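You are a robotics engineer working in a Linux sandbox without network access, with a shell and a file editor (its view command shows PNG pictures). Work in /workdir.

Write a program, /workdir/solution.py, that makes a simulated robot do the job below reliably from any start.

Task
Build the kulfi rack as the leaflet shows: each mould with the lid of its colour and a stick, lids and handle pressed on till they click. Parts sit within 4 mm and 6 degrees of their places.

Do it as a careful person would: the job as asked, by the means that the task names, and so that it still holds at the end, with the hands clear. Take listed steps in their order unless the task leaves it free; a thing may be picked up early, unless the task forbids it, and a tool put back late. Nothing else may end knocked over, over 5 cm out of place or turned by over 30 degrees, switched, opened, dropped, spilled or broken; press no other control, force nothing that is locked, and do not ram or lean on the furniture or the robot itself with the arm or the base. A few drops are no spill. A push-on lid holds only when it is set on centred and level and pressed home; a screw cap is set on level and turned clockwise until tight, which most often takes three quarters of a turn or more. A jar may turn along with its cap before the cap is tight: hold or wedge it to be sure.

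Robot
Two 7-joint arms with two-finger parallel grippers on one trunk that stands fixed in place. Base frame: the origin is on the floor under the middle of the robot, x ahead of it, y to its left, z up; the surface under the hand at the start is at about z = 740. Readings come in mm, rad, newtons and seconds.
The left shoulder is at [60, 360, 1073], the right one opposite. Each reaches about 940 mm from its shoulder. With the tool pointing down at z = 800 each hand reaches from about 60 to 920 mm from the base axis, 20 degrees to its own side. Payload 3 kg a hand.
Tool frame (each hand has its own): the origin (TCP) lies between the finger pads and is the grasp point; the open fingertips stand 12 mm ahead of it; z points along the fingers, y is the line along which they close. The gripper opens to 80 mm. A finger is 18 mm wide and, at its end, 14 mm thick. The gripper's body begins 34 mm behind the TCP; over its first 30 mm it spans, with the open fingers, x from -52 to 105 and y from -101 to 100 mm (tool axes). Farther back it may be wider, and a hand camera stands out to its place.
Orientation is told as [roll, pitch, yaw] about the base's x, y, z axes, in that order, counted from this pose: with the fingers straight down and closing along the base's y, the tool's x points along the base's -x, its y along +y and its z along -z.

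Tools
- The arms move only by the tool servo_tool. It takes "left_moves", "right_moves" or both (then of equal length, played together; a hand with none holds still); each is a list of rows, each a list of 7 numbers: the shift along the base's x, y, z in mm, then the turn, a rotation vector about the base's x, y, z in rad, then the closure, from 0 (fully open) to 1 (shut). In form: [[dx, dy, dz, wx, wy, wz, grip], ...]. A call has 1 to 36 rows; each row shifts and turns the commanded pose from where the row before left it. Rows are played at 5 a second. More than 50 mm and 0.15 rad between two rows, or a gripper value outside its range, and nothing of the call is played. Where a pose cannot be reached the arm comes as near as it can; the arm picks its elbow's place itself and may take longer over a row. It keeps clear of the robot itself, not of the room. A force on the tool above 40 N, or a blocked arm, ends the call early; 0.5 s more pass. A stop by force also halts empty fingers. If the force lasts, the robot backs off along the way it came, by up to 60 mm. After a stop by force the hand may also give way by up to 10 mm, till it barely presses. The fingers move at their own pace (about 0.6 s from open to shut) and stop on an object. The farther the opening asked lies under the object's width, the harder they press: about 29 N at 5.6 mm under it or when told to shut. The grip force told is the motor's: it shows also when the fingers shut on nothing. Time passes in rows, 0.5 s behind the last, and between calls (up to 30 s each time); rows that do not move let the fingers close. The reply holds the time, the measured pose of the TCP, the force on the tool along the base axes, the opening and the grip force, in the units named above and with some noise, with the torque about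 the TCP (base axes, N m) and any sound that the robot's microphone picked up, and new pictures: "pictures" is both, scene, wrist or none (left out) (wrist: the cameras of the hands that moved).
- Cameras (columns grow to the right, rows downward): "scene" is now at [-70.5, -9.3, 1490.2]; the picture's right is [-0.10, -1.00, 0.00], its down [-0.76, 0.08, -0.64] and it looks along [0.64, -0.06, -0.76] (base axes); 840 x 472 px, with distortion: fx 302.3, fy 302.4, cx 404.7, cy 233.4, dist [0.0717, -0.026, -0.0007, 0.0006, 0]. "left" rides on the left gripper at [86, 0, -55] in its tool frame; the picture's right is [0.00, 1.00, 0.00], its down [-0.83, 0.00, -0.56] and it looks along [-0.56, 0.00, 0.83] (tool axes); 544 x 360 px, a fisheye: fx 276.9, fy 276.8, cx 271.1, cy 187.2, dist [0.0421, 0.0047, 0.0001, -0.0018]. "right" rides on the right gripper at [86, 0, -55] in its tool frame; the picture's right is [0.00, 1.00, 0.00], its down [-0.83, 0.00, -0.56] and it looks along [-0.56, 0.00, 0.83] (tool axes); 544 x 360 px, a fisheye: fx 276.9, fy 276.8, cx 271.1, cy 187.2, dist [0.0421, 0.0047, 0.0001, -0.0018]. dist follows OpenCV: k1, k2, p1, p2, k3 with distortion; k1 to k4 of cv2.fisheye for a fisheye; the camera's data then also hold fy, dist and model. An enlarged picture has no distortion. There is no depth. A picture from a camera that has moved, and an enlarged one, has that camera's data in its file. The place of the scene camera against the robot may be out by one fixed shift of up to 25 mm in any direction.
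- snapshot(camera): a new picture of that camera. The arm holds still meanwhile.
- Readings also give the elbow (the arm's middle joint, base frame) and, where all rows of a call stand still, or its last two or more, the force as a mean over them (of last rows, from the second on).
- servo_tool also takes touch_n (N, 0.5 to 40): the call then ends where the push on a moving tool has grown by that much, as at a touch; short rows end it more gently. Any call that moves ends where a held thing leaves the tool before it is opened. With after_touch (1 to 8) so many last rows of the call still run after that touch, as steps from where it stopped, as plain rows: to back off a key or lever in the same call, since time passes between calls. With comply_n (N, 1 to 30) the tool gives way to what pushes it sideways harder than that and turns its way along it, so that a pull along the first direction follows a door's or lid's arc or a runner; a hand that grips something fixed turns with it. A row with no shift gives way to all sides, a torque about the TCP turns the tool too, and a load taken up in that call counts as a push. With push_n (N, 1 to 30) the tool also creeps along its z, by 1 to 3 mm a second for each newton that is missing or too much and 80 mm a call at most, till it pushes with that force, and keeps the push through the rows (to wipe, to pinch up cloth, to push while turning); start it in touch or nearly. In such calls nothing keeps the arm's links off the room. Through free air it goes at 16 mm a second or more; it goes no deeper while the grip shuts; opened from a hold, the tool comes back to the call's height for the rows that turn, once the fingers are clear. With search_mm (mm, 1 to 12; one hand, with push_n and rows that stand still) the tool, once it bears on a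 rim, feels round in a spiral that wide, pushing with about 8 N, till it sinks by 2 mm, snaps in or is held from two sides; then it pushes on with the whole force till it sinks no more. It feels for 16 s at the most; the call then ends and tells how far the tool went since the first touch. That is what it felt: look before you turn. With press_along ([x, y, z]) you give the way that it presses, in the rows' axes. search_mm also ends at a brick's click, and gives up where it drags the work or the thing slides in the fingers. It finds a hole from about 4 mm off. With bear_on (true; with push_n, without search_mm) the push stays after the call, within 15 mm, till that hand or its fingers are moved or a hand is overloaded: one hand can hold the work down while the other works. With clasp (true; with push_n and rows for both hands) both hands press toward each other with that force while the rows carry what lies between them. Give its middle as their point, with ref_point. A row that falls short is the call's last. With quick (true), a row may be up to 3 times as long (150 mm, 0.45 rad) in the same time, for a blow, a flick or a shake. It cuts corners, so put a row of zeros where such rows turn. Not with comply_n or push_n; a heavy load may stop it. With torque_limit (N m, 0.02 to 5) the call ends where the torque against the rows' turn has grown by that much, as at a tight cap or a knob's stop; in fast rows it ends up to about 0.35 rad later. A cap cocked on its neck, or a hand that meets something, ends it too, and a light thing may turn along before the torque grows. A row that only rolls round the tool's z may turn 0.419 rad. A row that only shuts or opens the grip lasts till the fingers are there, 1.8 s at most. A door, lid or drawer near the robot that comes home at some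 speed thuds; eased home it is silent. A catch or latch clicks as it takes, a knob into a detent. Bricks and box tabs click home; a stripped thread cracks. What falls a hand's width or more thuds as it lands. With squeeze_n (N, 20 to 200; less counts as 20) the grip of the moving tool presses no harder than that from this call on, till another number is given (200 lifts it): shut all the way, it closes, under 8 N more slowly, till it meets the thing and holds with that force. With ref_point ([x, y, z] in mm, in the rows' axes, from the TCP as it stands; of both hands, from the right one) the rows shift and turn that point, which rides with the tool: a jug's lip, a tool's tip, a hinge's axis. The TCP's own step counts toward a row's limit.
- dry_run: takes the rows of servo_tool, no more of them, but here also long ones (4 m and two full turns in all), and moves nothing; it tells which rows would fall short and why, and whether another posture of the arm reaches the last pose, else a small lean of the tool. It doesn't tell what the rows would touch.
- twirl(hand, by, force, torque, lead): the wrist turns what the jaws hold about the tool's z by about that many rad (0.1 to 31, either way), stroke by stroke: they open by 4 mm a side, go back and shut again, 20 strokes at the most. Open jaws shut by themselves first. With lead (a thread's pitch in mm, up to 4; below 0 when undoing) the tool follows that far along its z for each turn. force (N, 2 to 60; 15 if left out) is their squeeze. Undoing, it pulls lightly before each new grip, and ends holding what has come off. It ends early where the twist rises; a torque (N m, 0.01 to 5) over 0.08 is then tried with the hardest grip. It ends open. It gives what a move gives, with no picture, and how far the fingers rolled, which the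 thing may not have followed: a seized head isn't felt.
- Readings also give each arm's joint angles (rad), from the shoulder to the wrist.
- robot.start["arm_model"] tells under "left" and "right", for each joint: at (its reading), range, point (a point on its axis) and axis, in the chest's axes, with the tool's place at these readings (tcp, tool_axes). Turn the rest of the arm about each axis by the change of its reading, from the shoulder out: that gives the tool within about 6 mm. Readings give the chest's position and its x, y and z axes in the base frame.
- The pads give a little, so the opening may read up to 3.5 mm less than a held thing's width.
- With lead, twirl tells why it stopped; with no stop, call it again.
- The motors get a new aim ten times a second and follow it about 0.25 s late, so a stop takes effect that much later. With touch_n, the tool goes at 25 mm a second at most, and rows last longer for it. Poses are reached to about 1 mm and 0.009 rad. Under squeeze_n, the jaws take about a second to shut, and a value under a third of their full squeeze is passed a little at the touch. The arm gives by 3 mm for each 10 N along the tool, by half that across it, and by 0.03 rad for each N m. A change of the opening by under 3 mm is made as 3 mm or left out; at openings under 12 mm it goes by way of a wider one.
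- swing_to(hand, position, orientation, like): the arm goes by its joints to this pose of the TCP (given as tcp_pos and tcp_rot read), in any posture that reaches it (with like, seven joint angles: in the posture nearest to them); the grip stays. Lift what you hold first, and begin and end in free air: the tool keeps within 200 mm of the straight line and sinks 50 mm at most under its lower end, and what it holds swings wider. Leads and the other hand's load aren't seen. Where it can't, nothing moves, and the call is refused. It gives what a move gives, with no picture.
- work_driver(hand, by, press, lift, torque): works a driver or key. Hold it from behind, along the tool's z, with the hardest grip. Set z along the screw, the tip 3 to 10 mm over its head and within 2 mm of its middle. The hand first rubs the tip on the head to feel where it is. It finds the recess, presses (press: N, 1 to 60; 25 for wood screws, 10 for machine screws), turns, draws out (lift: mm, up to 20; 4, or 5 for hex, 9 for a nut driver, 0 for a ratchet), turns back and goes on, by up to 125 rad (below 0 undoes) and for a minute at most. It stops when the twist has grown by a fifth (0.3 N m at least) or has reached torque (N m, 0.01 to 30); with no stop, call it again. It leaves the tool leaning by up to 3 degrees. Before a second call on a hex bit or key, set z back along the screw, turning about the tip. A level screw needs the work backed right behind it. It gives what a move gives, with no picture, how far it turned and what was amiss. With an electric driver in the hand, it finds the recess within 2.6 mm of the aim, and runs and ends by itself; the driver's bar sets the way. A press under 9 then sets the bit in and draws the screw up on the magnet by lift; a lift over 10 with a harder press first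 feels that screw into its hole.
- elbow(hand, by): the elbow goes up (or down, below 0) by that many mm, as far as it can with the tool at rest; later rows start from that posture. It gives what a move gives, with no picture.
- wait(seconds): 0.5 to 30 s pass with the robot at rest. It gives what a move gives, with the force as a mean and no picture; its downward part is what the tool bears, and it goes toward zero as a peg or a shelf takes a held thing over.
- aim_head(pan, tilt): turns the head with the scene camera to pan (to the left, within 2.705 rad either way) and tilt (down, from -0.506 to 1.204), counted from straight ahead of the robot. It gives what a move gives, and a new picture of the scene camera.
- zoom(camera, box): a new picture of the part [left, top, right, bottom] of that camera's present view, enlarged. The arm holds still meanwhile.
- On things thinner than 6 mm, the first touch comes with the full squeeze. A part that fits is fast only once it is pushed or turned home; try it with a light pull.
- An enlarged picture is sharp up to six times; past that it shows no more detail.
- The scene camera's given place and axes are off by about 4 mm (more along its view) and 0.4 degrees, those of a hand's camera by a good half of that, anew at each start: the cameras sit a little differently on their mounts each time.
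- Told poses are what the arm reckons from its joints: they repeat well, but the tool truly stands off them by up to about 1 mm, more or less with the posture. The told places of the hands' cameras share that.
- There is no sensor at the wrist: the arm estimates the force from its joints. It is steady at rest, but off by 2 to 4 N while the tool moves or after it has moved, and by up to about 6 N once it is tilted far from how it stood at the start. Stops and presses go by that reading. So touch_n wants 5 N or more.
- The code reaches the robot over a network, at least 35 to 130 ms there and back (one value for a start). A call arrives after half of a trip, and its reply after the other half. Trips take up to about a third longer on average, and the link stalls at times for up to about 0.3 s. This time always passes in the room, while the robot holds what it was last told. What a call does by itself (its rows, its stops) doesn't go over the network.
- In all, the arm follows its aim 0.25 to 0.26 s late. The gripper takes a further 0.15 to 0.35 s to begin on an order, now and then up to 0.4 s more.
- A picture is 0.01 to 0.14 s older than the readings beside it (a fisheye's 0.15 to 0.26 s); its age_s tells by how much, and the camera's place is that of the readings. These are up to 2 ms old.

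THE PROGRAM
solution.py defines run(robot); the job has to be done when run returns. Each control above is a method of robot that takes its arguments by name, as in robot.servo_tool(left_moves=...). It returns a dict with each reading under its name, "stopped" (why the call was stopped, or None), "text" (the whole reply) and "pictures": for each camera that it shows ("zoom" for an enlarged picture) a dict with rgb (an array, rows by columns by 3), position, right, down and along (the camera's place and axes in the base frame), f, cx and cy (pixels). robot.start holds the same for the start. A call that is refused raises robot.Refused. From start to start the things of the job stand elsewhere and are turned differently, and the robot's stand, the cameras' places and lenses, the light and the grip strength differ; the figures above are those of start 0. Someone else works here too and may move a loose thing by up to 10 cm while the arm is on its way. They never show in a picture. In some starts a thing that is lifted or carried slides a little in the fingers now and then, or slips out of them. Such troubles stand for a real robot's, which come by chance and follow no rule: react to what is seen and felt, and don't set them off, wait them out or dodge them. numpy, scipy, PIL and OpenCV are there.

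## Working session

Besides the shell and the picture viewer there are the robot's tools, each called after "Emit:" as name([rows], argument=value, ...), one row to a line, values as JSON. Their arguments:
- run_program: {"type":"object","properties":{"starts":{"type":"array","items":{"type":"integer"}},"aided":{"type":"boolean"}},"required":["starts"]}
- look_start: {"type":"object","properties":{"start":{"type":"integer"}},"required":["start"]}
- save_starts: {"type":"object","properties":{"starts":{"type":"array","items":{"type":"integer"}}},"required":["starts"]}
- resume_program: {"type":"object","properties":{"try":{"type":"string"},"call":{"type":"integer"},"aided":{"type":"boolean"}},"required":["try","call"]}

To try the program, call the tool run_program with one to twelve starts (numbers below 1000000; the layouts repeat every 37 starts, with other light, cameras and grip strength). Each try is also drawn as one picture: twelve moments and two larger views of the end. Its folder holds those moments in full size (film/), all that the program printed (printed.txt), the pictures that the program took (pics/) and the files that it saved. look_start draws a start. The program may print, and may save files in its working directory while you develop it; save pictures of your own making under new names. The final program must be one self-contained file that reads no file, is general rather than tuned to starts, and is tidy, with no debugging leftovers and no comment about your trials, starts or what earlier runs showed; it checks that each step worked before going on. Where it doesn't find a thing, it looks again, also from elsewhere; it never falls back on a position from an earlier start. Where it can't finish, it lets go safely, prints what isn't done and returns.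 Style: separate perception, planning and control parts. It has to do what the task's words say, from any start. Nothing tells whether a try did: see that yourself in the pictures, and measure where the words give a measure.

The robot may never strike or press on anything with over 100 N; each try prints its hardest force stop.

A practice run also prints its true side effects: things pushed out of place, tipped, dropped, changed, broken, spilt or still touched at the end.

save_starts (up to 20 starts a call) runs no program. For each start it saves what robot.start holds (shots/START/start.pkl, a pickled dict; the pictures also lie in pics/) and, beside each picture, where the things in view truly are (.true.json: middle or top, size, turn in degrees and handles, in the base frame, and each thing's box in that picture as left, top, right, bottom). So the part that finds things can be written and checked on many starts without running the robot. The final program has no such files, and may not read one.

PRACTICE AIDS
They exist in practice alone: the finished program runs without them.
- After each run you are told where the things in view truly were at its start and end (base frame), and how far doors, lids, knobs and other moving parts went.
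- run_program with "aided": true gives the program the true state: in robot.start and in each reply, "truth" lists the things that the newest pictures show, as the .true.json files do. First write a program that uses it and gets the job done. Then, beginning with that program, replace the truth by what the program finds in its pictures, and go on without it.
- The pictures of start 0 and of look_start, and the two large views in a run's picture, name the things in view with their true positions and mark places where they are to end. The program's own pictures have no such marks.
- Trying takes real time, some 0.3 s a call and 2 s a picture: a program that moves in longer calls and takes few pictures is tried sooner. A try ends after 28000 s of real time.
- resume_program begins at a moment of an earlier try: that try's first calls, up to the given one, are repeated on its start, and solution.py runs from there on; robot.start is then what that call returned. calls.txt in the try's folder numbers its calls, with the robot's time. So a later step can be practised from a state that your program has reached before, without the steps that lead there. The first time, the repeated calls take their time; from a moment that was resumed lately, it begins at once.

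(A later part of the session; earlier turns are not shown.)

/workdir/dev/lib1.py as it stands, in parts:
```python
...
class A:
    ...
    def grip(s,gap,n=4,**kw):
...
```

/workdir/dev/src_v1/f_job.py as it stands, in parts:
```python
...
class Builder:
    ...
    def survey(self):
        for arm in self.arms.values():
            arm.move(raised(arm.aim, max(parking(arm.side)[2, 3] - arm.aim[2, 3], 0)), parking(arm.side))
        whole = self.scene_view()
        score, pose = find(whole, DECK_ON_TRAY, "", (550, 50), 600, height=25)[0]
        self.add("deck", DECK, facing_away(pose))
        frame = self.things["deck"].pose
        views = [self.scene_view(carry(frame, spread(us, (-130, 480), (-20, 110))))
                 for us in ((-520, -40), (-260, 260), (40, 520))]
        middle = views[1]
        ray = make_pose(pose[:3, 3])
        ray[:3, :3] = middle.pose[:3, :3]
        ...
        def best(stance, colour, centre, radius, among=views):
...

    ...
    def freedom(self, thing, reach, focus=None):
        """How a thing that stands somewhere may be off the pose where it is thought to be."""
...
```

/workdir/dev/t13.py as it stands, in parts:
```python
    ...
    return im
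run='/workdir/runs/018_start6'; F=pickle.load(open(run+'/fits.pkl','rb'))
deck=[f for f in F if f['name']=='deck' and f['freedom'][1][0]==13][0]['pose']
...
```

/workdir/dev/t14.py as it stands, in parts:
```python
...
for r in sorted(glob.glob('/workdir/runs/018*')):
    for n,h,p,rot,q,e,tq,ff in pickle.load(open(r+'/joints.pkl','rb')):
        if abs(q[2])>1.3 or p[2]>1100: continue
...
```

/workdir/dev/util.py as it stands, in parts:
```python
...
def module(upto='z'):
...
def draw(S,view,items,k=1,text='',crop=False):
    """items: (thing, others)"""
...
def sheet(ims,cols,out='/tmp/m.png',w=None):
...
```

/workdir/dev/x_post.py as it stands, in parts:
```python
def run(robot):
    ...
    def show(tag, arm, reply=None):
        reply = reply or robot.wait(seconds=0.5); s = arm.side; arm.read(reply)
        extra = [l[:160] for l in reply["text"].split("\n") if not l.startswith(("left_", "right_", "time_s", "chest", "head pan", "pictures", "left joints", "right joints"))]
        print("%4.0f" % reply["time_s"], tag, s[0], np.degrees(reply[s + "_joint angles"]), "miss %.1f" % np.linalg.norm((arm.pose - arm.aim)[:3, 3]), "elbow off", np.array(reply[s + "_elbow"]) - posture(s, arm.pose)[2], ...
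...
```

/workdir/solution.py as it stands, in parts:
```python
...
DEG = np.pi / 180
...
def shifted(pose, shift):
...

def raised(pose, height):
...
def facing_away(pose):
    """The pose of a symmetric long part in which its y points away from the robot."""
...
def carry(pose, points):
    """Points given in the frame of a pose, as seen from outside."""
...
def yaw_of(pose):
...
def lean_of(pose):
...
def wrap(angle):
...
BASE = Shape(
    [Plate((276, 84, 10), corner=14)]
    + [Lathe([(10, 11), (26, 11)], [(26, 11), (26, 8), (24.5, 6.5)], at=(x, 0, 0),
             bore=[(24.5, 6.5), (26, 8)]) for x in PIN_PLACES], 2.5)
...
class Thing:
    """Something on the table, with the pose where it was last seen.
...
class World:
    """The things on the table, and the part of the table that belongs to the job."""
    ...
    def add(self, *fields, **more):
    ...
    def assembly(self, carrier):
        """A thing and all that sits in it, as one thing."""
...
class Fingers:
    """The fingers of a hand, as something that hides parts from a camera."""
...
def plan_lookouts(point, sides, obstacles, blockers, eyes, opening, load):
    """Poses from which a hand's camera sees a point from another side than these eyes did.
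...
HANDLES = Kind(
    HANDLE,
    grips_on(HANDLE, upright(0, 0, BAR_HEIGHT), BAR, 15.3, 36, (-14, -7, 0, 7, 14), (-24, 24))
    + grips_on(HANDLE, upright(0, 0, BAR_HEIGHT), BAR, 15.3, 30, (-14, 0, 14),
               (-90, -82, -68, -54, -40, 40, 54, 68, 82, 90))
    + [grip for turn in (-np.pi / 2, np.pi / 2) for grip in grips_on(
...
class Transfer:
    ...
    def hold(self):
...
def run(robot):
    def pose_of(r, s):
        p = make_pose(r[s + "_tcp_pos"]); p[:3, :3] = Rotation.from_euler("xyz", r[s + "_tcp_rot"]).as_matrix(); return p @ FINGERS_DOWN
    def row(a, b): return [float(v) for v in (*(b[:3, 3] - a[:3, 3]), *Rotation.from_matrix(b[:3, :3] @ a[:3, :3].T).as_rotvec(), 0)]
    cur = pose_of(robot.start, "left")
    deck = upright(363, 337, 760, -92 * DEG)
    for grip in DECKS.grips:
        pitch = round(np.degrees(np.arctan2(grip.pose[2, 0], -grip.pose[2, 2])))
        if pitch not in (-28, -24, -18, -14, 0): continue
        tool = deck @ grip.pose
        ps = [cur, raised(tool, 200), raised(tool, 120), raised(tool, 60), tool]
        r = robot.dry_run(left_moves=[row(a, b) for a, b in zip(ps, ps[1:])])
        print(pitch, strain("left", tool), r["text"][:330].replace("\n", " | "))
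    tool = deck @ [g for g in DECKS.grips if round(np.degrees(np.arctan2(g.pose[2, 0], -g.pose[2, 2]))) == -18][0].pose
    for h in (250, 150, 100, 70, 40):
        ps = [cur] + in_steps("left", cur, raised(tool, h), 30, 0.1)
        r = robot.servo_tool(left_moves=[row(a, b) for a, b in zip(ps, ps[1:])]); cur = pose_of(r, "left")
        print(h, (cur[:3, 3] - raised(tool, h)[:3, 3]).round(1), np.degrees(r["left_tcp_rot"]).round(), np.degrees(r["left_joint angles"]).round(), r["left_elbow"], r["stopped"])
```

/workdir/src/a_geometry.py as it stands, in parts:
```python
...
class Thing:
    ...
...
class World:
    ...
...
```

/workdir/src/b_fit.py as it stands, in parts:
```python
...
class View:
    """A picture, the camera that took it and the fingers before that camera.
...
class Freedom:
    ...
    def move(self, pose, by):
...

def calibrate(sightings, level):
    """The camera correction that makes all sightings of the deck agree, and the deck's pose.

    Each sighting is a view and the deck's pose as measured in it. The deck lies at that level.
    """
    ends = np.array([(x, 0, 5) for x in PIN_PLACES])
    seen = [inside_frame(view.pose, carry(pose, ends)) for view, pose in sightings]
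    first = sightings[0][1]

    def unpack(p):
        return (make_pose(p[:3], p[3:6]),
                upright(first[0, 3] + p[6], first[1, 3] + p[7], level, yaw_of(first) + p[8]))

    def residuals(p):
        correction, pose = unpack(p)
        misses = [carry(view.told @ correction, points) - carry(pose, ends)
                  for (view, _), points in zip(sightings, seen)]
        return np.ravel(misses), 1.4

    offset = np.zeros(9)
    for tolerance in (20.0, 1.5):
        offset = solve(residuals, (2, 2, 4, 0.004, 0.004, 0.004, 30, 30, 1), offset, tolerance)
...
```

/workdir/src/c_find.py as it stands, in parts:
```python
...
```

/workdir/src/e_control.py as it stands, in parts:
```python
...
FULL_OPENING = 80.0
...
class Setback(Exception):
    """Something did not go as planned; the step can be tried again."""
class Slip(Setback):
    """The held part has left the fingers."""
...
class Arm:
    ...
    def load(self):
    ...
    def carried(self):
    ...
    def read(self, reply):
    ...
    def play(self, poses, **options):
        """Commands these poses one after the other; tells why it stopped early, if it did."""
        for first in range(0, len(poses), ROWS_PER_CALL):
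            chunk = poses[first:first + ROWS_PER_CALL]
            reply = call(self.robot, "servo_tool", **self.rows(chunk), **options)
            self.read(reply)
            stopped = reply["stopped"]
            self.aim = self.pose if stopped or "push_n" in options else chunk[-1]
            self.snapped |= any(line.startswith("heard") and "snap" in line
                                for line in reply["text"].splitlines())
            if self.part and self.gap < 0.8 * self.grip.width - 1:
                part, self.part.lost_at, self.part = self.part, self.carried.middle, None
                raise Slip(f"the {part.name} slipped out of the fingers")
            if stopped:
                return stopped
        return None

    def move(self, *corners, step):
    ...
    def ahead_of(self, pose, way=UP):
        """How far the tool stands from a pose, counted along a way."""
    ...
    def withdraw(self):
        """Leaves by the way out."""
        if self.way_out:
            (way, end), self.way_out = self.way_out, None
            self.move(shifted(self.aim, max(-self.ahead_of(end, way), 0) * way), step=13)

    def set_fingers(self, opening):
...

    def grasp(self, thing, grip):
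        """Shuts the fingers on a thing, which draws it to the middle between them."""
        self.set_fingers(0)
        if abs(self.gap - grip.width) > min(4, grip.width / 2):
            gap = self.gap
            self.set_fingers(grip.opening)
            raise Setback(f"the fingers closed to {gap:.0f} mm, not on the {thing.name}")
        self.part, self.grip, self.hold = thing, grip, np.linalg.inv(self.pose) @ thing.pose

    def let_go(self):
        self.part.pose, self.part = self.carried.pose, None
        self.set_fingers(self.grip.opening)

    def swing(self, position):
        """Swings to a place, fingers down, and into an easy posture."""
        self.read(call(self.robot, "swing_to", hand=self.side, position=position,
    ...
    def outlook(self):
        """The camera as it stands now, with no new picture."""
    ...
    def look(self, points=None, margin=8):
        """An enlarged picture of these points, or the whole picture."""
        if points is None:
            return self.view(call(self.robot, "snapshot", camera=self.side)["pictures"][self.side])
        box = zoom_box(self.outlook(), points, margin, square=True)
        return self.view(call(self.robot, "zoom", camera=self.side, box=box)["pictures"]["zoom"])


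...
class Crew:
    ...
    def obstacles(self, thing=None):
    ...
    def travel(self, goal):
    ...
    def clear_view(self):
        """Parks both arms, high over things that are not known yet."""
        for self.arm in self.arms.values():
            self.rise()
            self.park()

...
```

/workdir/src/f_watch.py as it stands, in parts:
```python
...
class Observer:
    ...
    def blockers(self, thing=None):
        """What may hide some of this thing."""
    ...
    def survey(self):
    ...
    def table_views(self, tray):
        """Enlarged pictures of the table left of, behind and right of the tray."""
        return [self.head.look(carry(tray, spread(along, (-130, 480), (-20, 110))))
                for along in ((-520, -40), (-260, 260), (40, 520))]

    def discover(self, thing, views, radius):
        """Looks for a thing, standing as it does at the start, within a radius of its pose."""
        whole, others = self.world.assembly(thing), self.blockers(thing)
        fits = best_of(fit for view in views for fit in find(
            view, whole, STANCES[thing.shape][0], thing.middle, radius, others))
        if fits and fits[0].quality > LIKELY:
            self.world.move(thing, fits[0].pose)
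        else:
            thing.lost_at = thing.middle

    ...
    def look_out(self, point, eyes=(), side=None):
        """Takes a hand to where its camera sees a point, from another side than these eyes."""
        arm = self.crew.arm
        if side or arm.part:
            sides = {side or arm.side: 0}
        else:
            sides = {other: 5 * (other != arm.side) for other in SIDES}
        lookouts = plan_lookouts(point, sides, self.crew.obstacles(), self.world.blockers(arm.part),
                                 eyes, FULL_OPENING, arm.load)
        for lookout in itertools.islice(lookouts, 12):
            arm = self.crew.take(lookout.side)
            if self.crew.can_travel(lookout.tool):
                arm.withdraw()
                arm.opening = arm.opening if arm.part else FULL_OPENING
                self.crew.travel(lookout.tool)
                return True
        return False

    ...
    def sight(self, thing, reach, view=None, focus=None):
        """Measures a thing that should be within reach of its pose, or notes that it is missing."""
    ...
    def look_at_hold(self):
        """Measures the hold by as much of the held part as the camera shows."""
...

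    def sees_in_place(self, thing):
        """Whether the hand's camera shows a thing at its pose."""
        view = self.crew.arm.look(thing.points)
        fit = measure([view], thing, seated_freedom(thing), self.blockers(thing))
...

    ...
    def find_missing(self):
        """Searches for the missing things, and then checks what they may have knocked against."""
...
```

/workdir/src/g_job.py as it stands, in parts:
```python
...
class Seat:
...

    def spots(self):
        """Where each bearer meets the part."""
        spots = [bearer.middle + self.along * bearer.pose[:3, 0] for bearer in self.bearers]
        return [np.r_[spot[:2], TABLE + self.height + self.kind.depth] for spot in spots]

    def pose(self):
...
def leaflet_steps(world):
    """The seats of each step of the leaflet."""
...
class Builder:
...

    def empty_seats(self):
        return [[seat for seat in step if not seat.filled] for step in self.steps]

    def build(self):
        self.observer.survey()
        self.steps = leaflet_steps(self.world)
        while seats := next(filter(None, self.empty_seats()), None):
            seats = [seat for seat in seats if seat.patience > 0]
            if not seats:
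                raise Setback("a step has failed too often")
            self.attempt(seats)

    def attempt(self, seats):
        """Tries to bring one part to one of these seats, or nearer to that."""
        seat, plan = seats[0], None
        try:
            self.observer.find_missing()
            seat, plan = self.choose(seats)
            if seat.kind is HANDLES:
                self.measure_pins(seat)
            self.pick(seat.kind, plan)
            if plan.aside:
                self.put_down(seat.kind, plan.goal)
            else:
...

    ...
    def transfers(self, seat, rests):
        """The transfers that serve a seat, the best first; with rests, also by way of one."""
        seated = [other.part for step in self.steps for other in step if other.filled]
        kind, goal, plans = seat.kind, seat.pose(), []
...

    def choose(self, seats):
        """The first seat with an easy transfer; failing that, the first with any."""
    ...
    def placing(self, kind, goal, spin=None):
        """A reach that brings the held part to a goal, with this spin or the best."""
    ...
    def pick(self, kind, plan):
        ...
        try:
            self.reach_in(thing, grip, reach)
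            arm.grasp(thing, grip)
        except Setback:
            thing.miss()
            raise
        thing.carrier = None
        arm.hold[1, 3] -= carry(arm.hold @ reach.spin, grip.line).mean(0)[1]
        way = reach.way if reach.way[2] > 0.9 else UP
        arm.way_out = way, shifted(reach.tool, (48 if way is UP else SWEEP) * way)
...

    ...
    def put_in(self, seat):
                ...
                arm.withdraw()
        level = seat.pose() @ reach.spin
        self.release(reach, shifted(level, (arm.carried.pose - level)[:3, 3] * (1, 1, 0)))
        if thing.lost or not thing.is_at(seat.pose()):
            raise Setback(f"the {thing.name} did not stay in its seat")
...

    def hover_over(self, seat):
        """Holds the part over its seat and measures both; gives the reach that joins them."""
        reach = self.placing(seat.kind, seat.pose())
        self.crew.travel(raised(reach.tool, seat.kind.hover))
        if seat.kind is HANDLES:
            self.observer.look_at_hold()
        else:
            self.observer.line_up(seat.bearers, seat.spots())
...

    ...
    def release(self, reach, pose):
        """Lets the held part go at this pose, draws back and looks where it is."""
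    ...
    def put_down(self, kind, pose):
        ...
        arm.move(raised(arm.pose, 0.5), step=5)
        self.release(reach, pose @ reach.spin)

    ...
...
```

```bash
            if not arm.part:
                arm.opening = max(arm.opening, arm.grip.opening if arm.grip else 0)
            arm.withdraw()
        if arm.part:
            thing, kind = arm.part, KINDS[arm.part.shape]
            free = rest_poses(self.world, kind, thing, thing.pose, self.crew.obstacles())
            for pose in [thing.pose, *itertools.islice(free, 6)]:
                with contextlib.suppress(Setback):
                    if arm.part:
                        self.put_down(kind, pose)
        if arm.part:
            thing = arm.part
            with contextlib.suppress(Slip):
                arm.close_in(upright(0, 0, TABLE), touch=8, step=5)
                arm.let_go()
                thing.miss()
            self.crew.rise()

    def finish(self):
        """Takes the hands away and tells what is left to do."""
        with contextlib.suppress(Setback):
            self.free_hand()
            self.crew.park()
        undone = [seat.name for step in self.empty_seats() for seat in step]
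        if undone or not self.steps:
            print("Not done:", ", ".join(undone) or "the whole rack")
        else:
            print("The rack is built.")


def run(robot):
    builder = Builder(robot)
    try:
        builder.build()
    except Setback as why:
        print("Giving up:", why)
    builder.finish()
E
rm src/f_job.py
python3 - <<'E'
def sub(p,*pairs):
    s=open(p).read()
    for a,b in pairs:
        assert s.count(a)==1,(p,a,s.count(a)); s=s.replace(a,b)
    open(p,'w').write(s)
sub('/workdir/src/a_geometry.py',
("import copy\n","import contextlib\nimport copy\n"),
('''    def balls(self):
        return np.c_[self.points, self.shape.balls[:, 3]]
''','''    @property
    def is_loose(self):
        """Whether it stands by itself and belongs to what may be moved."""
        return self.carrier is None and self.shape not in (TRAY, LEAFLET, LEAFLET_PROP, WALL)

    def miss(self):
        """Takes note that it is not where it was; what it sits in may have been moved."""
        for thing in filter(None, (self, self.carrier)):
            thing.lost_at = thing.middle

    def is_at(self, pose):
        """Whether this pose is its own, as nearly as a picture tells."""
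        off = carry(pose, self.shape.middle) - self.middle
        axes = abs(dot(pose[:3, :3].T, self.pose[:3, :3].T))[[2] if self.shape.round else [0, 2]]
        return np.hypot(*off[:2]) < 7.5 and abs(off[2]) < 4.5 and axes.min() > np.cos(6 * DEG)

    def balls(self):
        return np.c_[self.points, self.shape.balls[:, 3]]
'''),
('''    def others(self, *left_out):''','''    def all_of(self, shape, colour=""):
        return [thing for thing in self.things if thing.shape is shape and thing.colour == colour]

    def others(self, *left_out):'''),
('''    def assembly(self, carrier):
        """A thing and all that sits in it, as one thing."""
''','''    def loose_near(self, places, *left_out):
        return [thing for thing in self.others(*left_out) if thing.is_loose
                and np.linalg.norm((thing.middle - places)[:, :2], axis=1).min() < 110]

    def assembly(self, carrier):
        """A thing and all that sits in it, as one thing."""
        if not self.riders(carrier):
            return carrier
'''),
('''    def mark_out(self):''','''    def shift(self, by):
        for thing in self.things:
            thing.pose = shifted(thing.pose, by)
        self.borders[:, 2] -= self.borders[:, :2] @ by[:2]

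    def mark_out(self):'''),
('''self.borders[:, 2]).max(-1)
''','''self.borders[:, 2]).max(-1)

    def grid(self, centre, spacing):
        """Points all over that place and round it, the nearest to the centre first."""
        steps = spacing * np.arange(-5, 6)
        points = spread(steps, steps, [0]) + centre
        points = points[self.overhang(points) < 0.7 * spacing]
        return points[np.argsort(np.linalg.norm(points - centre, axis=1))]
'''))
sub('/workdir/src/b_fit.py',
('''    Also gives by how much the sightings still differ.
''',''),
("    return *unpack(offset), np.sqrt(np.mean(residuals(offset)[0] ** 2))\n","    return unpack(offset)\n\n\n"))
sub('/workdir/src/c_find.py',
('''def loose_freedom(thing, view):''','''def standing_freedom(thing, reach, focus=None):
    """The same for a known thing: a stick may lean, and a long part counts most at the focus."""
    if thing.shape is STICK and abs(thing.pose[2, 2]) > 0.9:
        return Freedom(make_pose(thing.middle + 52 * UP), (reach, reach, 0, 0.03, 0.03, 0),
                       (2 * reach, 2 * reach, 0.3, 0.03, 0.03, 1e-3))
    if focus is not None and not thing.shape.round:
        return Freedom(make_pose(focus), (reach, reach, 0, 0, 0, 0.02),
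                       (2 * reach, 2 * reach, 0.3, 0.002, 0.002, 0.03))
    return resting_freedom(thing, reach)


def seated_freedom(thing):
    """Freedom of a thing that was just set down, and may stand high or lean."""
    freedom = standing_freedom(thing, 4)
    return replace(freedom, ranges=(4, 4, 4, *freedom.ranges[3:]),
                   sigmas=(4, 4, 2, 0.03, 0.03, freedom.sigmas[5]))


def held_freedom(tool, slide):
    """Freedom of a thing between the fingers: it may slide and swivel along the pads."""
    return Freedom(tool, np.array((4, 0, 7, 0, 0.12, 0)) * slide,
                   (1.5 * slide ** 2, 0.8, 1.5 * slide ** 2, 0.01 * slide, 0.05 * slide ** 2, 0.01))


def ray_freedom(thing, view):
    """Freedom of a thing whose distance from the camera is told by its size alone."""
    frame = shifted(view.pose, thing.middle - view.eye)
    return Freedom(frame, (4, 4, 35, 0, 0, 0), (20, 20, 60, 0.007, 0.007, 0.02))


def loose_freedom(thing, view):'''),
('''def is_hidden(view, thing, others):
    """Whether most of a thing's upper side lies behind other things or outside the view."""''',
'''def hidden_share(view, thing, others):
    """How much of a thing's upper side lies behind other things or outside the view."""'''),
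("axis=0).mean() > 0.6","axis=0).mean()"),
('''        guess = replace(thing, pose=pose)
''','''        there = replace(thing, pose=pose)
'''),
('''        if not is_hidden(view, guess, others) and not is_taken(guess, others):
            freedom = resting_freedom(guess, 10, height)
            fit = measure([view], guess, freedom, others, tries=1 + (stance.turn > 0))''',
'''        if hidden_share(view, there, others) < 0.6 and not is_taken(there, others):
            freedom = resting_freedom(there, 10, height)
            fit = measure([view], there, freedom, others, tries=1 + (stance.turn > 0))'''),
('''def confirm(views, thing, guess, others):
    """Fits a guess from the first view to all views: as it was if that holds, else freely."""
    thing = replace(thing, pose=guess.pose)
''','''def guess(view, thing, stances, centre, radius, others):
    """Where the view may show a missing thing: near its last pose, or in any stance."""
    fits = [measure([view], thing, standing_freedom(thing, reach), others)
            for reach in (12, 110)[:1 + (not thing.shape.round)]]
    fits = [fit for fit in fits if not is_taken(replace(thing, pose=fit.pose), others)]
    for stance in stances:
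        fits += find(view, thing, stance, centre, radius, others)
    return best_of(fits)


def confirm(views, thing, others):
    """Fits a guess from the first view to all views: as it was if that holds, else freely."""
'''),
("    return depths[np.argmax(pale.mean(0) > 0.5)] + 18\n","    return depths[np.argmax(pale.mean(0) > 0.5)] + 18\n\n\n"))
sub('/workdir/src/d_plan.py',
("HAND_CAMERA = (86, 0, -55)\n","HAND_CAMERA = (86, 0, -55)\nSWEEP = 65      # length of the straight way by which a hand comes to a part and leaves it\n"),
("for gone in (18, 40, 65)])","for gone in (18, 40, SWEEP)])"),
("depth=14, hover=45, slack=7, snaps=True)\n","depth=14, hover=45, slack=7, snaps=True)\nKINDS = {kind.shape: kind for kind in (POSTS, DECKS, MOULDS, LIDS, STICKS, HANDLES)}\n"),
('''def spun_tools(''','''def way_in(thing, reach):
    """The pose from which a hand closes in on a part, and the one from which it looks first."""
    level = reach.tool[2, 3]
    clear = max(thing.points[:, 2].max() - level, 0) + 22 if reach.way is UP else SWEEP
    entry = shifted(reach.tool, clear * reach.way)
    return entry, raised(entry, max(level + 45 + 0.45 * span_of(thing) - entry[2, 3], 0))


def spun_tools('''),
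('''    place: Reach

''','''    place: Reach
    aside: bool

'''),
('''def plan_transfers(kind, thing, goal, obstacles, failures, extra=0.0):
    """The transfers of a thing to a goal, the best first. Grips that failed before cost more."""''',
'''def plan_transfers(kind, thing, goal, obstacles, failures, onward=0.0):
    """The transfers of a thing to a goal, the best first. Grips that failed before cost more.

    A goal that is only a rest has the cost of going onward from it.
    """'''),
('''        plan = Transfer(extra + 8 * failures[thing, side, grip], thing, goal, side, grip,
                        next(plan_picks(side, kind, grip, thing.pose, obstacles), None), None)
        if plan.pick is None:
            return None
''','''        pick = next(plan_picks(side, kind, grip, thing.pose, obstacles), None)
        if pick is None:
            return None
        plan = Transfer(onward + 8 * failures[thing, side, grip], thing, goal, side, grip, pick,
                        place=None, aside=onward > 0)
'''),
("[(extra + least_strain","[(onward + least_strain"),
("rests += [(plan.cost, pose) for","rests += [(plan.cost + 15, pose) for"),
("key=lambda rest: rest[0])[:24]\n","key=lambda rest: rest[0])[:24]\n\n\n"))
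E
python3 - <<'E'
import pickle
d=pickle.load(open('/workdir/shots/3/start.pkl','rb')); print([k for k in d])
E
tail -c 120 src/a_geometry.py | cat -A | tail -4;  tail -c 120 src/b_fit.py | cat -A | tail -6; grep -h "heard\|left the tool" runs/018_start1*/log.txt | cut -c1-220 | sed 's/.*gap//' | sort | uniq -c | sort -rn | head -12
```

```text
['stopped', 'text', 'time_s', 'left_tcp_pos', 'left_tcp_rot', 'left_wrist_force', 'left_wrist_torque', 'left_finger_gap', 'left_finger_force', 'left_joint angles', 'left_elbow', 'right_tcp_pos', 'right_tcp_rot', 'right_wrist_force', 'right_wrist_torque', 'right_finger_gap', 'right_finger_force', 'right_joint angles', 'right_elbow', 'chest position', 'chest axes', 'head pan, tilt', 'pictures', 'arm_model']
        near[near] = box_distance(finger_boxes(self.gap), local) < 0$
        return near$
$
$
  offset = solve(residuals, (2, 2, 4, 0.004, 0.004, 0.004, 30, 30, 1), offset, tolerance)$
    return unpack(offset)$
$
$
$
$
      4  46.7 heard: snap
      3  47.0 heard: snap
      2  47.0 heard: snap stopped in row 8 (right hand): TOUCH
      2  46.8 heard: snap
      2  46.5 heard: snap stopped in row 8 (right hand): TOUCH
      2  15.3 heard: snap stopped in row 8 (left hand): TOUCH
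      1  60.0 heard: thud
      1  47.3 heard: snap
      1  46.9 heard: snap
      1  46.8 heard: snap stopped in row 8 (right hand): TOUCH
      1  46.7 heard: snap stopped in row 8 (right hand): TOUCH
      1  46.5 heard: snap
```

```bash
cd /workdir; grep -h "left the" runs/01[78]*/log.txt | cut -c1-250 | head; python3 - <<'E'
def sub(p,*pairs):
    s=open(p).read()
    for a,b in pairs:
        assert s.count(a)==1,(p,a,s.count(a)); s=s.replace(a,b)
    open(p,'w').write(s)
s=open('/workdir/src/b_fit.py').read().rstrip('\n')+'\n\n\n'; open('/workdir/src/b_fit.py','w').write(s)
for f in ('c_find','d_plan'):
    s=open(f'/workdir/src/{f}.py').read().rstrip('\n')+'\n\n\n'; open(f'/workdir/src/{f}.py','w').write(s)
sub('/workdir/src/e_control.py',
('''            if self.part and self.gap < 0.8 * self.grip.width - 1:
                part, self.part.lost_at, self.part = self.part, self.carried.middle, None
                raise Slip(f"the {part.name} slipped out of the fingers")
            if stopped:
                return stopped
        return None
''','''            self.check_grip(stopped or "")
            if stopped:
                return stopped
        return None

    def check_grip(self, stopped):
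        if self.part and (self.gap < 0.8 * self.grip.width - 1 or "left the tool" in stopped):
            self.part.lost_at = self.carried.middle
            name, self.part, self.opening = self.part.name, None, self.grip.opening
            raise Slip(f"the {name} slipped out of the fingers")
'''),
('''            (way, end), self.way_out = self.way_out, None
            self.move(shifted(self.aim, max(-self.ahead_of(end, way), 0) * way), step=13)
''','''            way, end = self.way_out
            self.move(shifted(self.aim, max(-self.ahead_of(end, way), 0) * way), step=13)
            self.way_out = None
'''),
('''    def grasp(self, thing, grip):
        """Shuts the fingers on a thing, which draws it to the middle between them."""''',
'''    def grasp(self, thing, grip, spin):
        """Shuts the fingers on a thing, which draws it to the middle between them."""'''),
('''np.linalg.inv(self.pose) @ thing.pose

    def let_go(self):
        self.part.pose, self.part = self.carried.pose, None
''','''np.linalg.inv(self.pose) @ thing.pose
        self.hold[1, 3] -= min(carry(self.hold @ spin, grip.line), key=np.linalg.norm)[1]
        thing.carrier = None

    def let_go(self, pose):
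        """Opens the fingers; the part is expected to come to rest at this pose."""
        self.part.pose, self.part = pose, None
'''),
('''        for self.arm in self.arms.values():
''','''        for arm in self.arms.values():
            self.arm = arm
'''))
sub('/workdir/src/f_watch.py',
("(-130, 480), (-20, 110))","(-130, 480), (-10, 120))"),
("STANCES[thing.shape][0], thing.middle, radius","STANCES[thing.shape][0], thing.pose[:3, 3], radius"),
('''        lookouts = plan_lookouts(point, sides, self.crew.obstacles(), self.world.blockers(arm.part),
                                 eyes, FULL_OPENING, arm.load)
''','''        blockers = [thing for thing in self.world.blockers(arm.part)
                    if np.linalg.norm(thing.middle - point) > 15]
        lookouts = plan_lookouts(point, sides, self.crew.obstacles(), blockers, eyes, FULL_OPENING,
                                 arm.load)
'''),
('''    def sees_in_place(self''','''    def check_rack(self):
        """Makes sure that the rack has not been moved, by the part of it that shows best."""
        view, parts = self.crew.arm.outlook(), self.world.riders(*self.world.all_of(BASE))
        hidden = [hidden_share(view, part, self.blockers(part)) for part in parts]
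        if min(hidden) < 0.3:
            self.sight(parts[np.argmin(hidden)], 8)

    def sees_in_place(self'''))
sub('/workdir/src/g_job.py',
('''    @property
    def filled(self):
        return self.part is not None and self.part.carrier is not None

''',''),
('''    def spots(self):
        """Where each bearer meets the part."""
        spots = [bearer.middle + self.along * bearer.pose[:3, 0] for bearer in self.bearers]
''','''    @property
    def ready(self):
        """Whether the bearers are known to be in place."""
        return all(it and not it.lost and (it.carrier or it.shape is BASE) for it in self.bearers)

    def spots(self):
        """Where each bearer meets the part."""
        spots = [it.middle + self.along * facing_away(it.pose)[:3, 0] for it in self.bearers]
'''),
('''    def empty_seats(self):
        return [[seat for seat in step if not seat.filled] for step in self.steps]

    def build(self):
        self.observer.survey()
        self.steps = leaflet_steps(self.world)
        while seats := next(filter(None, self.empty_seats()), None):
            seats = [seat for seat in seats if seat.patience > 0]
            if not seats:
                raise Setback("a step has failed too often")
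            self.attempt(seats)
''','''    def build(self):
        self.observer.survey()
        self.steps = leaflet_steps(self.world)
        while seats := self.due_seats():
            seats = [seat for seat in seats if seat.patience > 0 and seat.ready]
            if not seats:
                raise Setback("the next step can't be done")
            self.attempt(seats)

    def due_seats(self):
        """The empty seats of the first step that is not done, once all things are looked for."""
        with contextlib.suppress(Setback):
            self.observer.find_missing()
        for seat in itertools.chain(*self.steps):
            if seat.part and not seat.part.carrier:
                seat.part = None
        empty = [[seat for seat in step if not seat.part] for step in self.steps]
        return next(filter(None, empty), [])
'''),
('''            self.observer.find_missing()
            seat, plan = self.choose(seats)''','''            seat, plan = self.choose(seats)'''),
("[other.part for step in self.steps for other in step if other.filled]","[other.part for other in itertools.chain(*self.steps)]"),
('''            arm.grasp(thing, grip)
        except Setback:
            thing.miss()
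            raise
        thing.carrier = None
        arm.hold[1, 3] -= carry(arm.hold @ reach.spin, grip.line).mean(0)[1]
''','''            arm.grasp(thing, grip, reach.spin)
        except Setback:
            thing.miss()
            raise
'''),
('''        level = seat.pose() @ reach.spin
        self.release(reach, shifted(level, (arm.carried.pose - level)[:3, 3] * (1, 1, 0)))
''','''        self.release(reach, seat.pose())
'''),
('''        reach = self.placing(seat.kind, seat.pose())
        self.crew.travel(raised(reach.tool, seat.kind.hover))
        if seat.kind is HANDLES:
            self.observer.look_at_hold()
''','''        if not seat.ready:
            raise Setback("what is to bear it is out of place")
        reach = self.placing(seat.kind, seat.pose())
        self.crew.travel(raised(reach.tool, seat.kind.hover))
        if seat.kind is HANDLES:
            self.observer.look_at_hold()
            self.observer.check_rack()
'''),
('''        arm.let_go()
        thing.pose = pose
''','''        arm.let_go(pose)
'''),
("self.release(reach, pose @ reach.spin)","self.release(reach, pose)"),
('''            if not arm.part:
                arm.opening = max(arm.opening, arm.grip.opening if arm.grip else 0)
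''',''),
("                arm.let_go()\n","                arm.let_go(arm.carried.pose)\n"),
("[seat.name for step in self.empty_seats() for seat in step]","[seat.name for seat in itertools.chain(*self.steps) if not seat.part]"),
('''        print("Giving up:", why)
    builder.finish()''','''        print("Giving up:", why)
    finally:
        builder.finish()'''))
E
cat > dev/debug.py <<'E'


# ---- practice logging (never part of the final program)
import builtins, json, os, pickle, time, traceback
np.set_printoptions(precision=1, suppress=True, linewidth=200)
LOG = open("log.txt", "w"); STATE = {"t": 0, "n": 0, "truth": [], "pic": 0}
def log(*a): builtins.print("%5.0f" % STATE["t"], *a, file=LOG, flush=True)
def print(*a): log("**", *a)
JOINTS = []
class Spy:
    def __init__(s, r): s.r = r; s.start = r.start; s.Refused = r.Refused
    def __getattr__(s, name):
        def call(**k):
            out = getattr(s.r, name)(**k); STATE["n"] += 1; STATE["t"] = out.get("time_s") or STATE["t"]
            if out.get("pictures"):
                T = out.get("truth") or []; STATE["truth"] = T["things"] if isinstance(T, dict) else T
                for p in out["pictures"].values(): p["_truth"] = STATE["truth"]; p["_call"] = STATE["n"]
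            extra = [l for l in out["text"].split("\n") if not l.startswith(("left_", "right_", "time_s", "chest", "head pan", "pictures", "truth", "left joints", "right joints"))]
            extra = [l.replace("the force on the tool changed by as much as was asked", "TOUCH").split("; the commanded pose")[0] for l in extra if not l.startswith("stops so far")]
            if name == "servo_tool":
                h = "left" if "left_moves" in k else "right"; JOINTS.append((STATE["n"], h, out[h + "_tcp_pos"], out[h + "_tcp_rot"], out[h + "_joint angles"], out[h + "_elbow"], out[h + "_wrist_torque"], out[h + "_finger_force"]))
                log("   #%d" % STATE["n"], h[0], len(k[h + "_moves"]), {a: b for a, b in k.items() if "moves" not in a} or "", np.array(out[h + "_tcp_pos"]), np.degrees(out[h + "_tcp_rot"]), "F", np.array(out[h + "_wrist_force"]), "gap", out[h + "_finger_gap"], *extra)
            elif name not in ("zoom", "snapshot") and "every row is in reach" not in out["text"]: log("   #%d" % STATE["n"], name, *extra)
            return out
        return call
FITS = []
_measure = measure
def measure(views, thing, freedom, others=(), tries=3):
    fit = _measure(views, thing, freedom, others, tries)
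    new = replace(thing, pose=fit.pose); key = thing.name.split()[-1]
    T = [t for t in views[0].picture.get("_truth", []) if t["name"].endswith(key) and thing.colour in t["name"]]
    mid = carry(fit.pose, (0, 0, {"post": 34, "deck": 2.5, "mould": 42.5, "lid": 9.5, "stick": 62.5, "base": 13}.get(key, 0)))
    t = min(T, key=lambda t: np.linalg.norm(t["centre"] - mid)) if T else None
    who = traceback.extract_stack()[-2].name
    log(" fit%d" % len(FITS), who, thing.name, "q%.2f" % fit.quality, "d", new.middle - thing.middle, "lean %.1f" % (lean_of(fit.pose) / DEG), "dyaw %.1f" % (wrap(yaw_of(fit.pose) - yaw_of(thing.pose)) / DEG), *(("ERR", mid - t["centre"], "tilt", t["tilt"]) if t else ()))
    FITS.append(dict(name=thing.name, colour=thing.colour, calls=[v.picture["_call"] for v in views], cams=[v.pose for v in views], positions=[np.array(v.picture["position"]) for v in views], fs=[v.picture["f"] for v in views], cxs=[(v.picture["cx"], v.picture["cy"]) for v in views], before=thing.pose, pose=fit.pose, q=fit.quality, freedom=(freedom.frame, freedom.ranges, freedom.sigmas), truth=t,
                     others=[(o.name, o.pose) for o in others], fingers=[[(f.pose, f.gap) for f in v.fingers] for v in views],
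                     riders=[(o.name, np.linalg.inv(o.carrier.pose) @ o.pose) for o in STATE["world"].things if o.carrier and o.carrier.name == thing.name and o.lost_at is None]))
    return fit
def wrap_method(cls, name, before=None, after=None):
    old = getattr(cls, name)
    def new(self, *a, **k):
        if before: before(self, *a, **k)
        out = old(self, *a, **k)
        if after: after(self, out, *a, **k)
        return out
    setattr(cls, name, new)
def tag(p): return "%s%+d%s:%.0f%s" % (p.side[0], round(np.degrees(np.arctan2(p.grip.pose[2, 0], -p.grip.pose[2, 2]))), "/" if p.pick.way[2] < 1 else "", p.cost, " ASIDE %s" % p.goal[:3, 3] if p.aside else "")
wrap_method(Builder, "build", before=lambda s: STATE.update(world=s.world, builder=s))
wrap_method(Builder, "choose", after=lambda s, out, seats: log("STEP", out[0].name, tag(out[1]), out[1].thing.middle))
wrap_method(Observer, "locate", before=lambda s, t: log("** locate", t.name, t.lost_at), after=lambda s, out, t: log("** located", t.name, out, t.middle, "lean %.0f" % (lean_of(t.pose) / DEG)))
wrap_method(Observer, "calibrate", after=lambda s, out, side, deck: log("CAL", side, s.crew.arms[side].correction[:3, 3], Rotation.from_matrix(s.crew.arms[side].correction[:3, :3]).as_rotvec() / DEG, "head", s.head.shift))
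wrap_method(Crew, "untwist", before=lambda s: log("** untwist", s.arm.side, np.degrees(s.arm.joints)))
_run = run
def run(robot):
    t0 = time.time()
    try: _run(Spy(robot))
    except Exception: log("** CRASH", traceback.format_exc()); builtins.print(traceback.format_exc()[-700:])
    pickle.dump(FITS, open("fits.pkl", "wb")); pickle.dump(JOINTS, open("joints.pkl", "wb")); log("real %.0f s" % (time.time() - t0)); LOG.close()
    builtins.print(*[l[:110] for l in open("log.txt").read().splitlines() if "**" in l][-6:], sep="\n")
E
cat > dev/fits.py <<'E'
from util import *
import pickle, os
def shape_of(S,name):
    return dict(post=S.POST,deck=S.DECK,mould=S.MOULD,lid=S.LID,stick=S.STICK,base=S.BASE,handle=S.HANDLE,holder=S.HOLDER,leaflet=S.LEAFLET,prop=S.LEAFLET_PROP,wall=S.WALL,tray=S.TRAY)[name.split()[-1]]
_idx={}
def views_of(S,run,f):
    if run not in _idx:
        _idx[run]=[(p,json.load(open(p))) for p in sorted(glob.glob(run+'/pics/*.json')) if 'true' not in p]
    out=[]
    for n,(pos,ff,cam) in enumerate(zip(f['positions'],f['fs'],f['cams'])):
        c=[(np.abs(np.array(d['position'])-pos).sum()+abs(d['f']-ff)+(abs(d['cx']-f['cxs'][n][0])+abs(d['cy']-f['cxs'][n][1])),p) for p,d in _idx[run]]
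        c.sort(key=lambda a:a[0]); best=[p for e,p in c if e<c[0][0]+1e-6]
        v=S.View(load(best[min(n,len(best)-1)][:-5]),fingers=[S.Fingers(*x) for x in f['fingers'][n]]); v.pose=cam; out.append(v)
    return out
def others_of(S,f): return [S.Thing(n,shape_of(S,n),p) for n,p in f['others']]
def get(S,run,i):
    f=pickle.load(open(run+'/fits.pkl','rb'))[i]; W=S.World(); t=W.add(f['name'],shape_of(S,f['name']),f['pose'],f['colour'])
    for n,p in f['riders']: W.add(n,shape_of(S,n),t.pose@p,carrier=t)
    return f,views_of(S,run,f),W.assembly(t),others_of(S,f)
if __name__=='__main__':
    S=module(); ims=[]
    for a in sys.argv[1:]:
        if 'start' in a: run='/workdir/runs/'+a; continue
        f,vs,t,o=get(S,run,int(a))
        for v in vs: ims.append(draw(S,v,[(t,o)],2,'%s %s %s q%.2f'%(run.split('start')[1],a,t.name,f['q']),crop=490))
    sheet(ims,3)
E
./build.sh debug; python3 -m pyflakes solution.py 2>/dev/null | head; cat src/*.py | awk 'length>100' | head -20
```

```text
  331    #140 l 31  [869.3 201.1 947.2] [ -0.1  27.9 177.2] F [-1.7 -0.5  1.1] gap 0.0 heard: thud stops so far: 1 stopped in row 7 (left hand): the held thing left the tool; the commanded pose is now the measured one
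  331 ** FAIL purple mould the left arm was stopped: stopped in row 7 (left hand): the held thing left the tool; the commanded pose is now the measured one
  637    #295 r 8  [557.4 -28.1 890.4] [-24.3 -13.   54.5] F [-1.2  1.8 -0.9] gap 0.0 stopped in row 5 (right hand): the held thing left the tool
  637 ** FAIL handle the right arm was stopped: stopped in row 5 (right hand): the held thing left the tool; the commanded pose is now the measured one
  222    #87 l 8  [711.9 270.4 856.9] [  0.1   0.1 -55.6] F [ 0.4 -1.3 -0.4] gap 31.9 stopped in row 6 (left hand): the held thing left the tool
  222 ** FAIL orange mould the left arm was stopped: stopped in row 6 (left hand): the held thing left the tool; the commanded pose is now the measured one
  430    #197 l 8  [539.2  25.9 900.7] [  24.2    6.6 -127.9] F [ 0.3 -1.8  1.4] gap 0.0 stopped in row 8 (left hand): the held thing left the tool
  430 ** FAIL handle the left arm was stopped: stopped in row 8 (left hand): the held thing left the tool; the commanded pose is now the measured one
2276 solution.py
    elbow = shoulder + ahead * along + np.sqrt(UPPER_ARM ** 2 - ahead ** 2) * np.cross(along, normal)
              for yaw in np.arange(0, 360, 20) * DEG if all(abs(wrap(yaw + np.pi - used)) > 50 * DEG)
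        HANDLE, upright(PIN_PLACES[1], 0, 12, turn), SOCKET, 17.6, 34, (-105, -90, -75, 75, 90, 105))],
    return min((Reach(cost + obstacles.crowding(side, tool, grip.opening, way) + 3 * (way is not UP),
    places = spread(np.arange(-450, 451, 18), np.arange(-450, 451, 18), [0]) + goal[:3, 3] * (1, 1, 0)
        standing = self.world.blockers(thing, arm.part, *(self.world.riders(thing) if thing else ()))
```

Emit:
run_program(starts=[5,2], aided=true)

```text
start 5: the program ran to its end; ended at 777 s after 435 calls; force stops 0; side effects: none; picture: runs/021_start5/film.png
truly, at the start (base frame, mm): kulfi rack base middle [590.0, 39.0, 753.0], turned -101.0 degrees; rack post middle [610.0, -167.0, 782.0], turned -90.0 degrees; rack post middle [610.0, -239.0, 782.0], turned -90.0 degrees; holed deck middle [420.0, 25.0, 762.0], turned -100.0 degrees; orange kulfi mould middle [545.0, 275.0, 782.0], turned -52.0 degrees; bamboo stick middle [650.0, -149.0, 810.0], turned -90.0 degrees; green kulfi mould middle [651.0, 323.0, 782.0], turned 30.0 degrees; bamboo stick middle [650.0, -185.0, 810.0], turned -90.0 degrees; pink kulfi mould middle [444.0, 277.0, 782.0], turned 163.0 degrees; bamboo stick middle [650.0, -221.0, 810.0], turned -90.0 degrees; purple kulfi mould middle [568.0, 365.0, 782.0], turned 117.0 degrees; bamboo stick middle [650.0, -257.0, 810.0], turned -90.0 degrees; orange mould lid middle [403.0, -259.0, 749.0], turned -142.0 degrees; green mould lid middle [425.0, -186.0, 749.0], turned -95.0 degrees; pink mould lid middle [509.0, -259.0, 749.0], turned 146.0 degrees; purple mould lid middle [534.0, -182.0, 749.0], turned 18.0 degrees
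truly, at the end (base frame, mm): kulfi rack base middle [590.0, 39.0, 753.0], turned -101.0 degrees; rack post middle [567.0, -81.0, 784.0], turned 23.0 degrees; rack post middle [613.0, 159.0, 784.0], turned -36.0 degrees; holed deck middle [590.0, 39.0, 800.0], turned 79.0 degrees; orange kulfi mould middle [605.0, 119.0, 792.0], turned -55.0 degrees; bamboo stick middle [576.0, -42.0, 817.0], turned -84.0 degrees; green kulfi mould middle [595.0, 66.0, 792.0], turned 21.0 degrees; bamboo stick middle [586.0, 11.0, 817.0], turned -84.0 degrees; pink kulfi mould middle [586.0, 12.0, 792.0], turned 158.0 degrees; bamboo stick middle [595.0, 65.0, 817.0], turned -84.0 degrees; purple kulfi mould middle [576.0, -41.0, 792.0], turned 104.0 degrees; bamboo stick middle [604.0, 118.0, 817.0], turned -91.0 degrees; orange mould lid middle [605.0, 119.0, 837.0], turned -114.0 degrees; green mould lid middle [595.0, 66.0, 837.0], turned -95.0 degrees; pink mould lid middle [586.0, 12.0, 837.0], turned 140.0 degrees; purple mould lid middle [576.0, -41.0, 837.0], turned 36.0 degrees
  672 ** handle: the post is not where it was
  672 ** locate base [589.2  39.1 756.9]
  696 ** located base True [589.9  40.  756.5] lean 0
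  696 ** locate post [566.6 -81.3 783.9]
  723 ** located post True [566.3 -83.3 784.8] lean 4
  777 ** The rack is built.

start 2: the program ran to its end; ended at 808 s after 441 calls; force stops 0; side effects: none; picture: runs/021_start2/film.png
truly, at the start (base frame, mm): kulfi rack base middle [702.0, 68.0, 753.0], turned -136.0 degrees; rack post middle [638.0, -142.0, 782.0], turned -148.0 degrees; rack post middle [577.0, -181.0, 782.0], turned -148.0 degrees; holed deck middle [586.0, 162.0, 762.0], turned -135.0 degrees; orange kulfi mould middle [816.0, 249.0, 782.0], turned -162.0 degrees; bamboo stick middle [675.0, -166.0, 810.0], turned -148.0 degrees; green kulfi mould middle [867.0, 310.0, 782.0], turned -9.0 degrees; bamboo stick middle [644.0, -186.0, 810.0], turned -148.0 degrees; pink kulfi mould middle [754.0, 315.0, 782.0], turned 54.0 degrees; bamboo stick middle [614.0, -205.0, 810.0], turned -148.0 degrees; purple kulfi mould middle [872.0, 203.0, 782.0], turned 14.0 degrees; bamboo stick middle [583.0, -224.0, 810.0], turned -148.0 degrees; orange mould lid middle [412.0, -72.0, 749.0], turned 168.0 degrees; green mould lid middle [487.0, -15.0, 749.0], turned -89.0 degrees; pink mould lid middle [485.0, -136.0, 749.0], turned -103.0 degrees; purple mould lid middle [555.0, -74.0, 749.0], turned -134.0 degrees
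truly, at the end (base frame, mm): kulfi rack base middle [702.0, 68.0, 753.0], turned -136.0 degrees; rack post middle [614.0, -16.0, 784.0], turned -33.0 degrees; rack post middle [790.0, 153.0, 784.0], turned -91.0 degrees; holed deck middle [703.0, 68.0, 800.0], turned 44.0 degrees; orange kulfi mould middle [761.0, 124.0, 792.0], turned -162.0 degrees; bamboo stick middle [761.0, 124.0, 817.0], turned -151.0 degrees; green kulfi mould middle [723.0, 88.0, 792.0], turned 72.0 degrees; bamboo stick middle [644.0, 11.0, 817.0], turned -155.0 degrees; pink kulfi mould middle [684.0, 51.0, 792.0], turned 11.0 degrees; bamboo stick middle [684.0, 50.0, 817.0], turned -148.0 degrees; purple kulfi mould middle [644.0, 12.0, 792.0], turned 92.0 degrees; bamboo stick middle [722.0, 88.0, 817.0], turned -150.0 degrees; orange mould lid middle [761.0, 124.0, 837.0], turned 169.0 degrees; green mould lid middle [723.0, 88.0, 837.0], turned -86.0 degrees; pink mould lid middle [684.0, 51.0, 837.0], turned -103.0 degrees; purple mould lid middle [644.0, 12.0, 837.0], turned -134.0 degrees
  231 ** deck: the deck can't be set there as it is held
  231 ** deck: the deck can't be set there as it is held
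  244 ** untwist left [ 126.5  -42.4 -113.9  132.8  -67.3   28.2   17.1]
  506 ** untwist right [-152.2   81.3  141.4  144.8  -40.9  108.9    5.2]
  669 ** green stick: the stick does not go in
  808 ** The rack is built.
```

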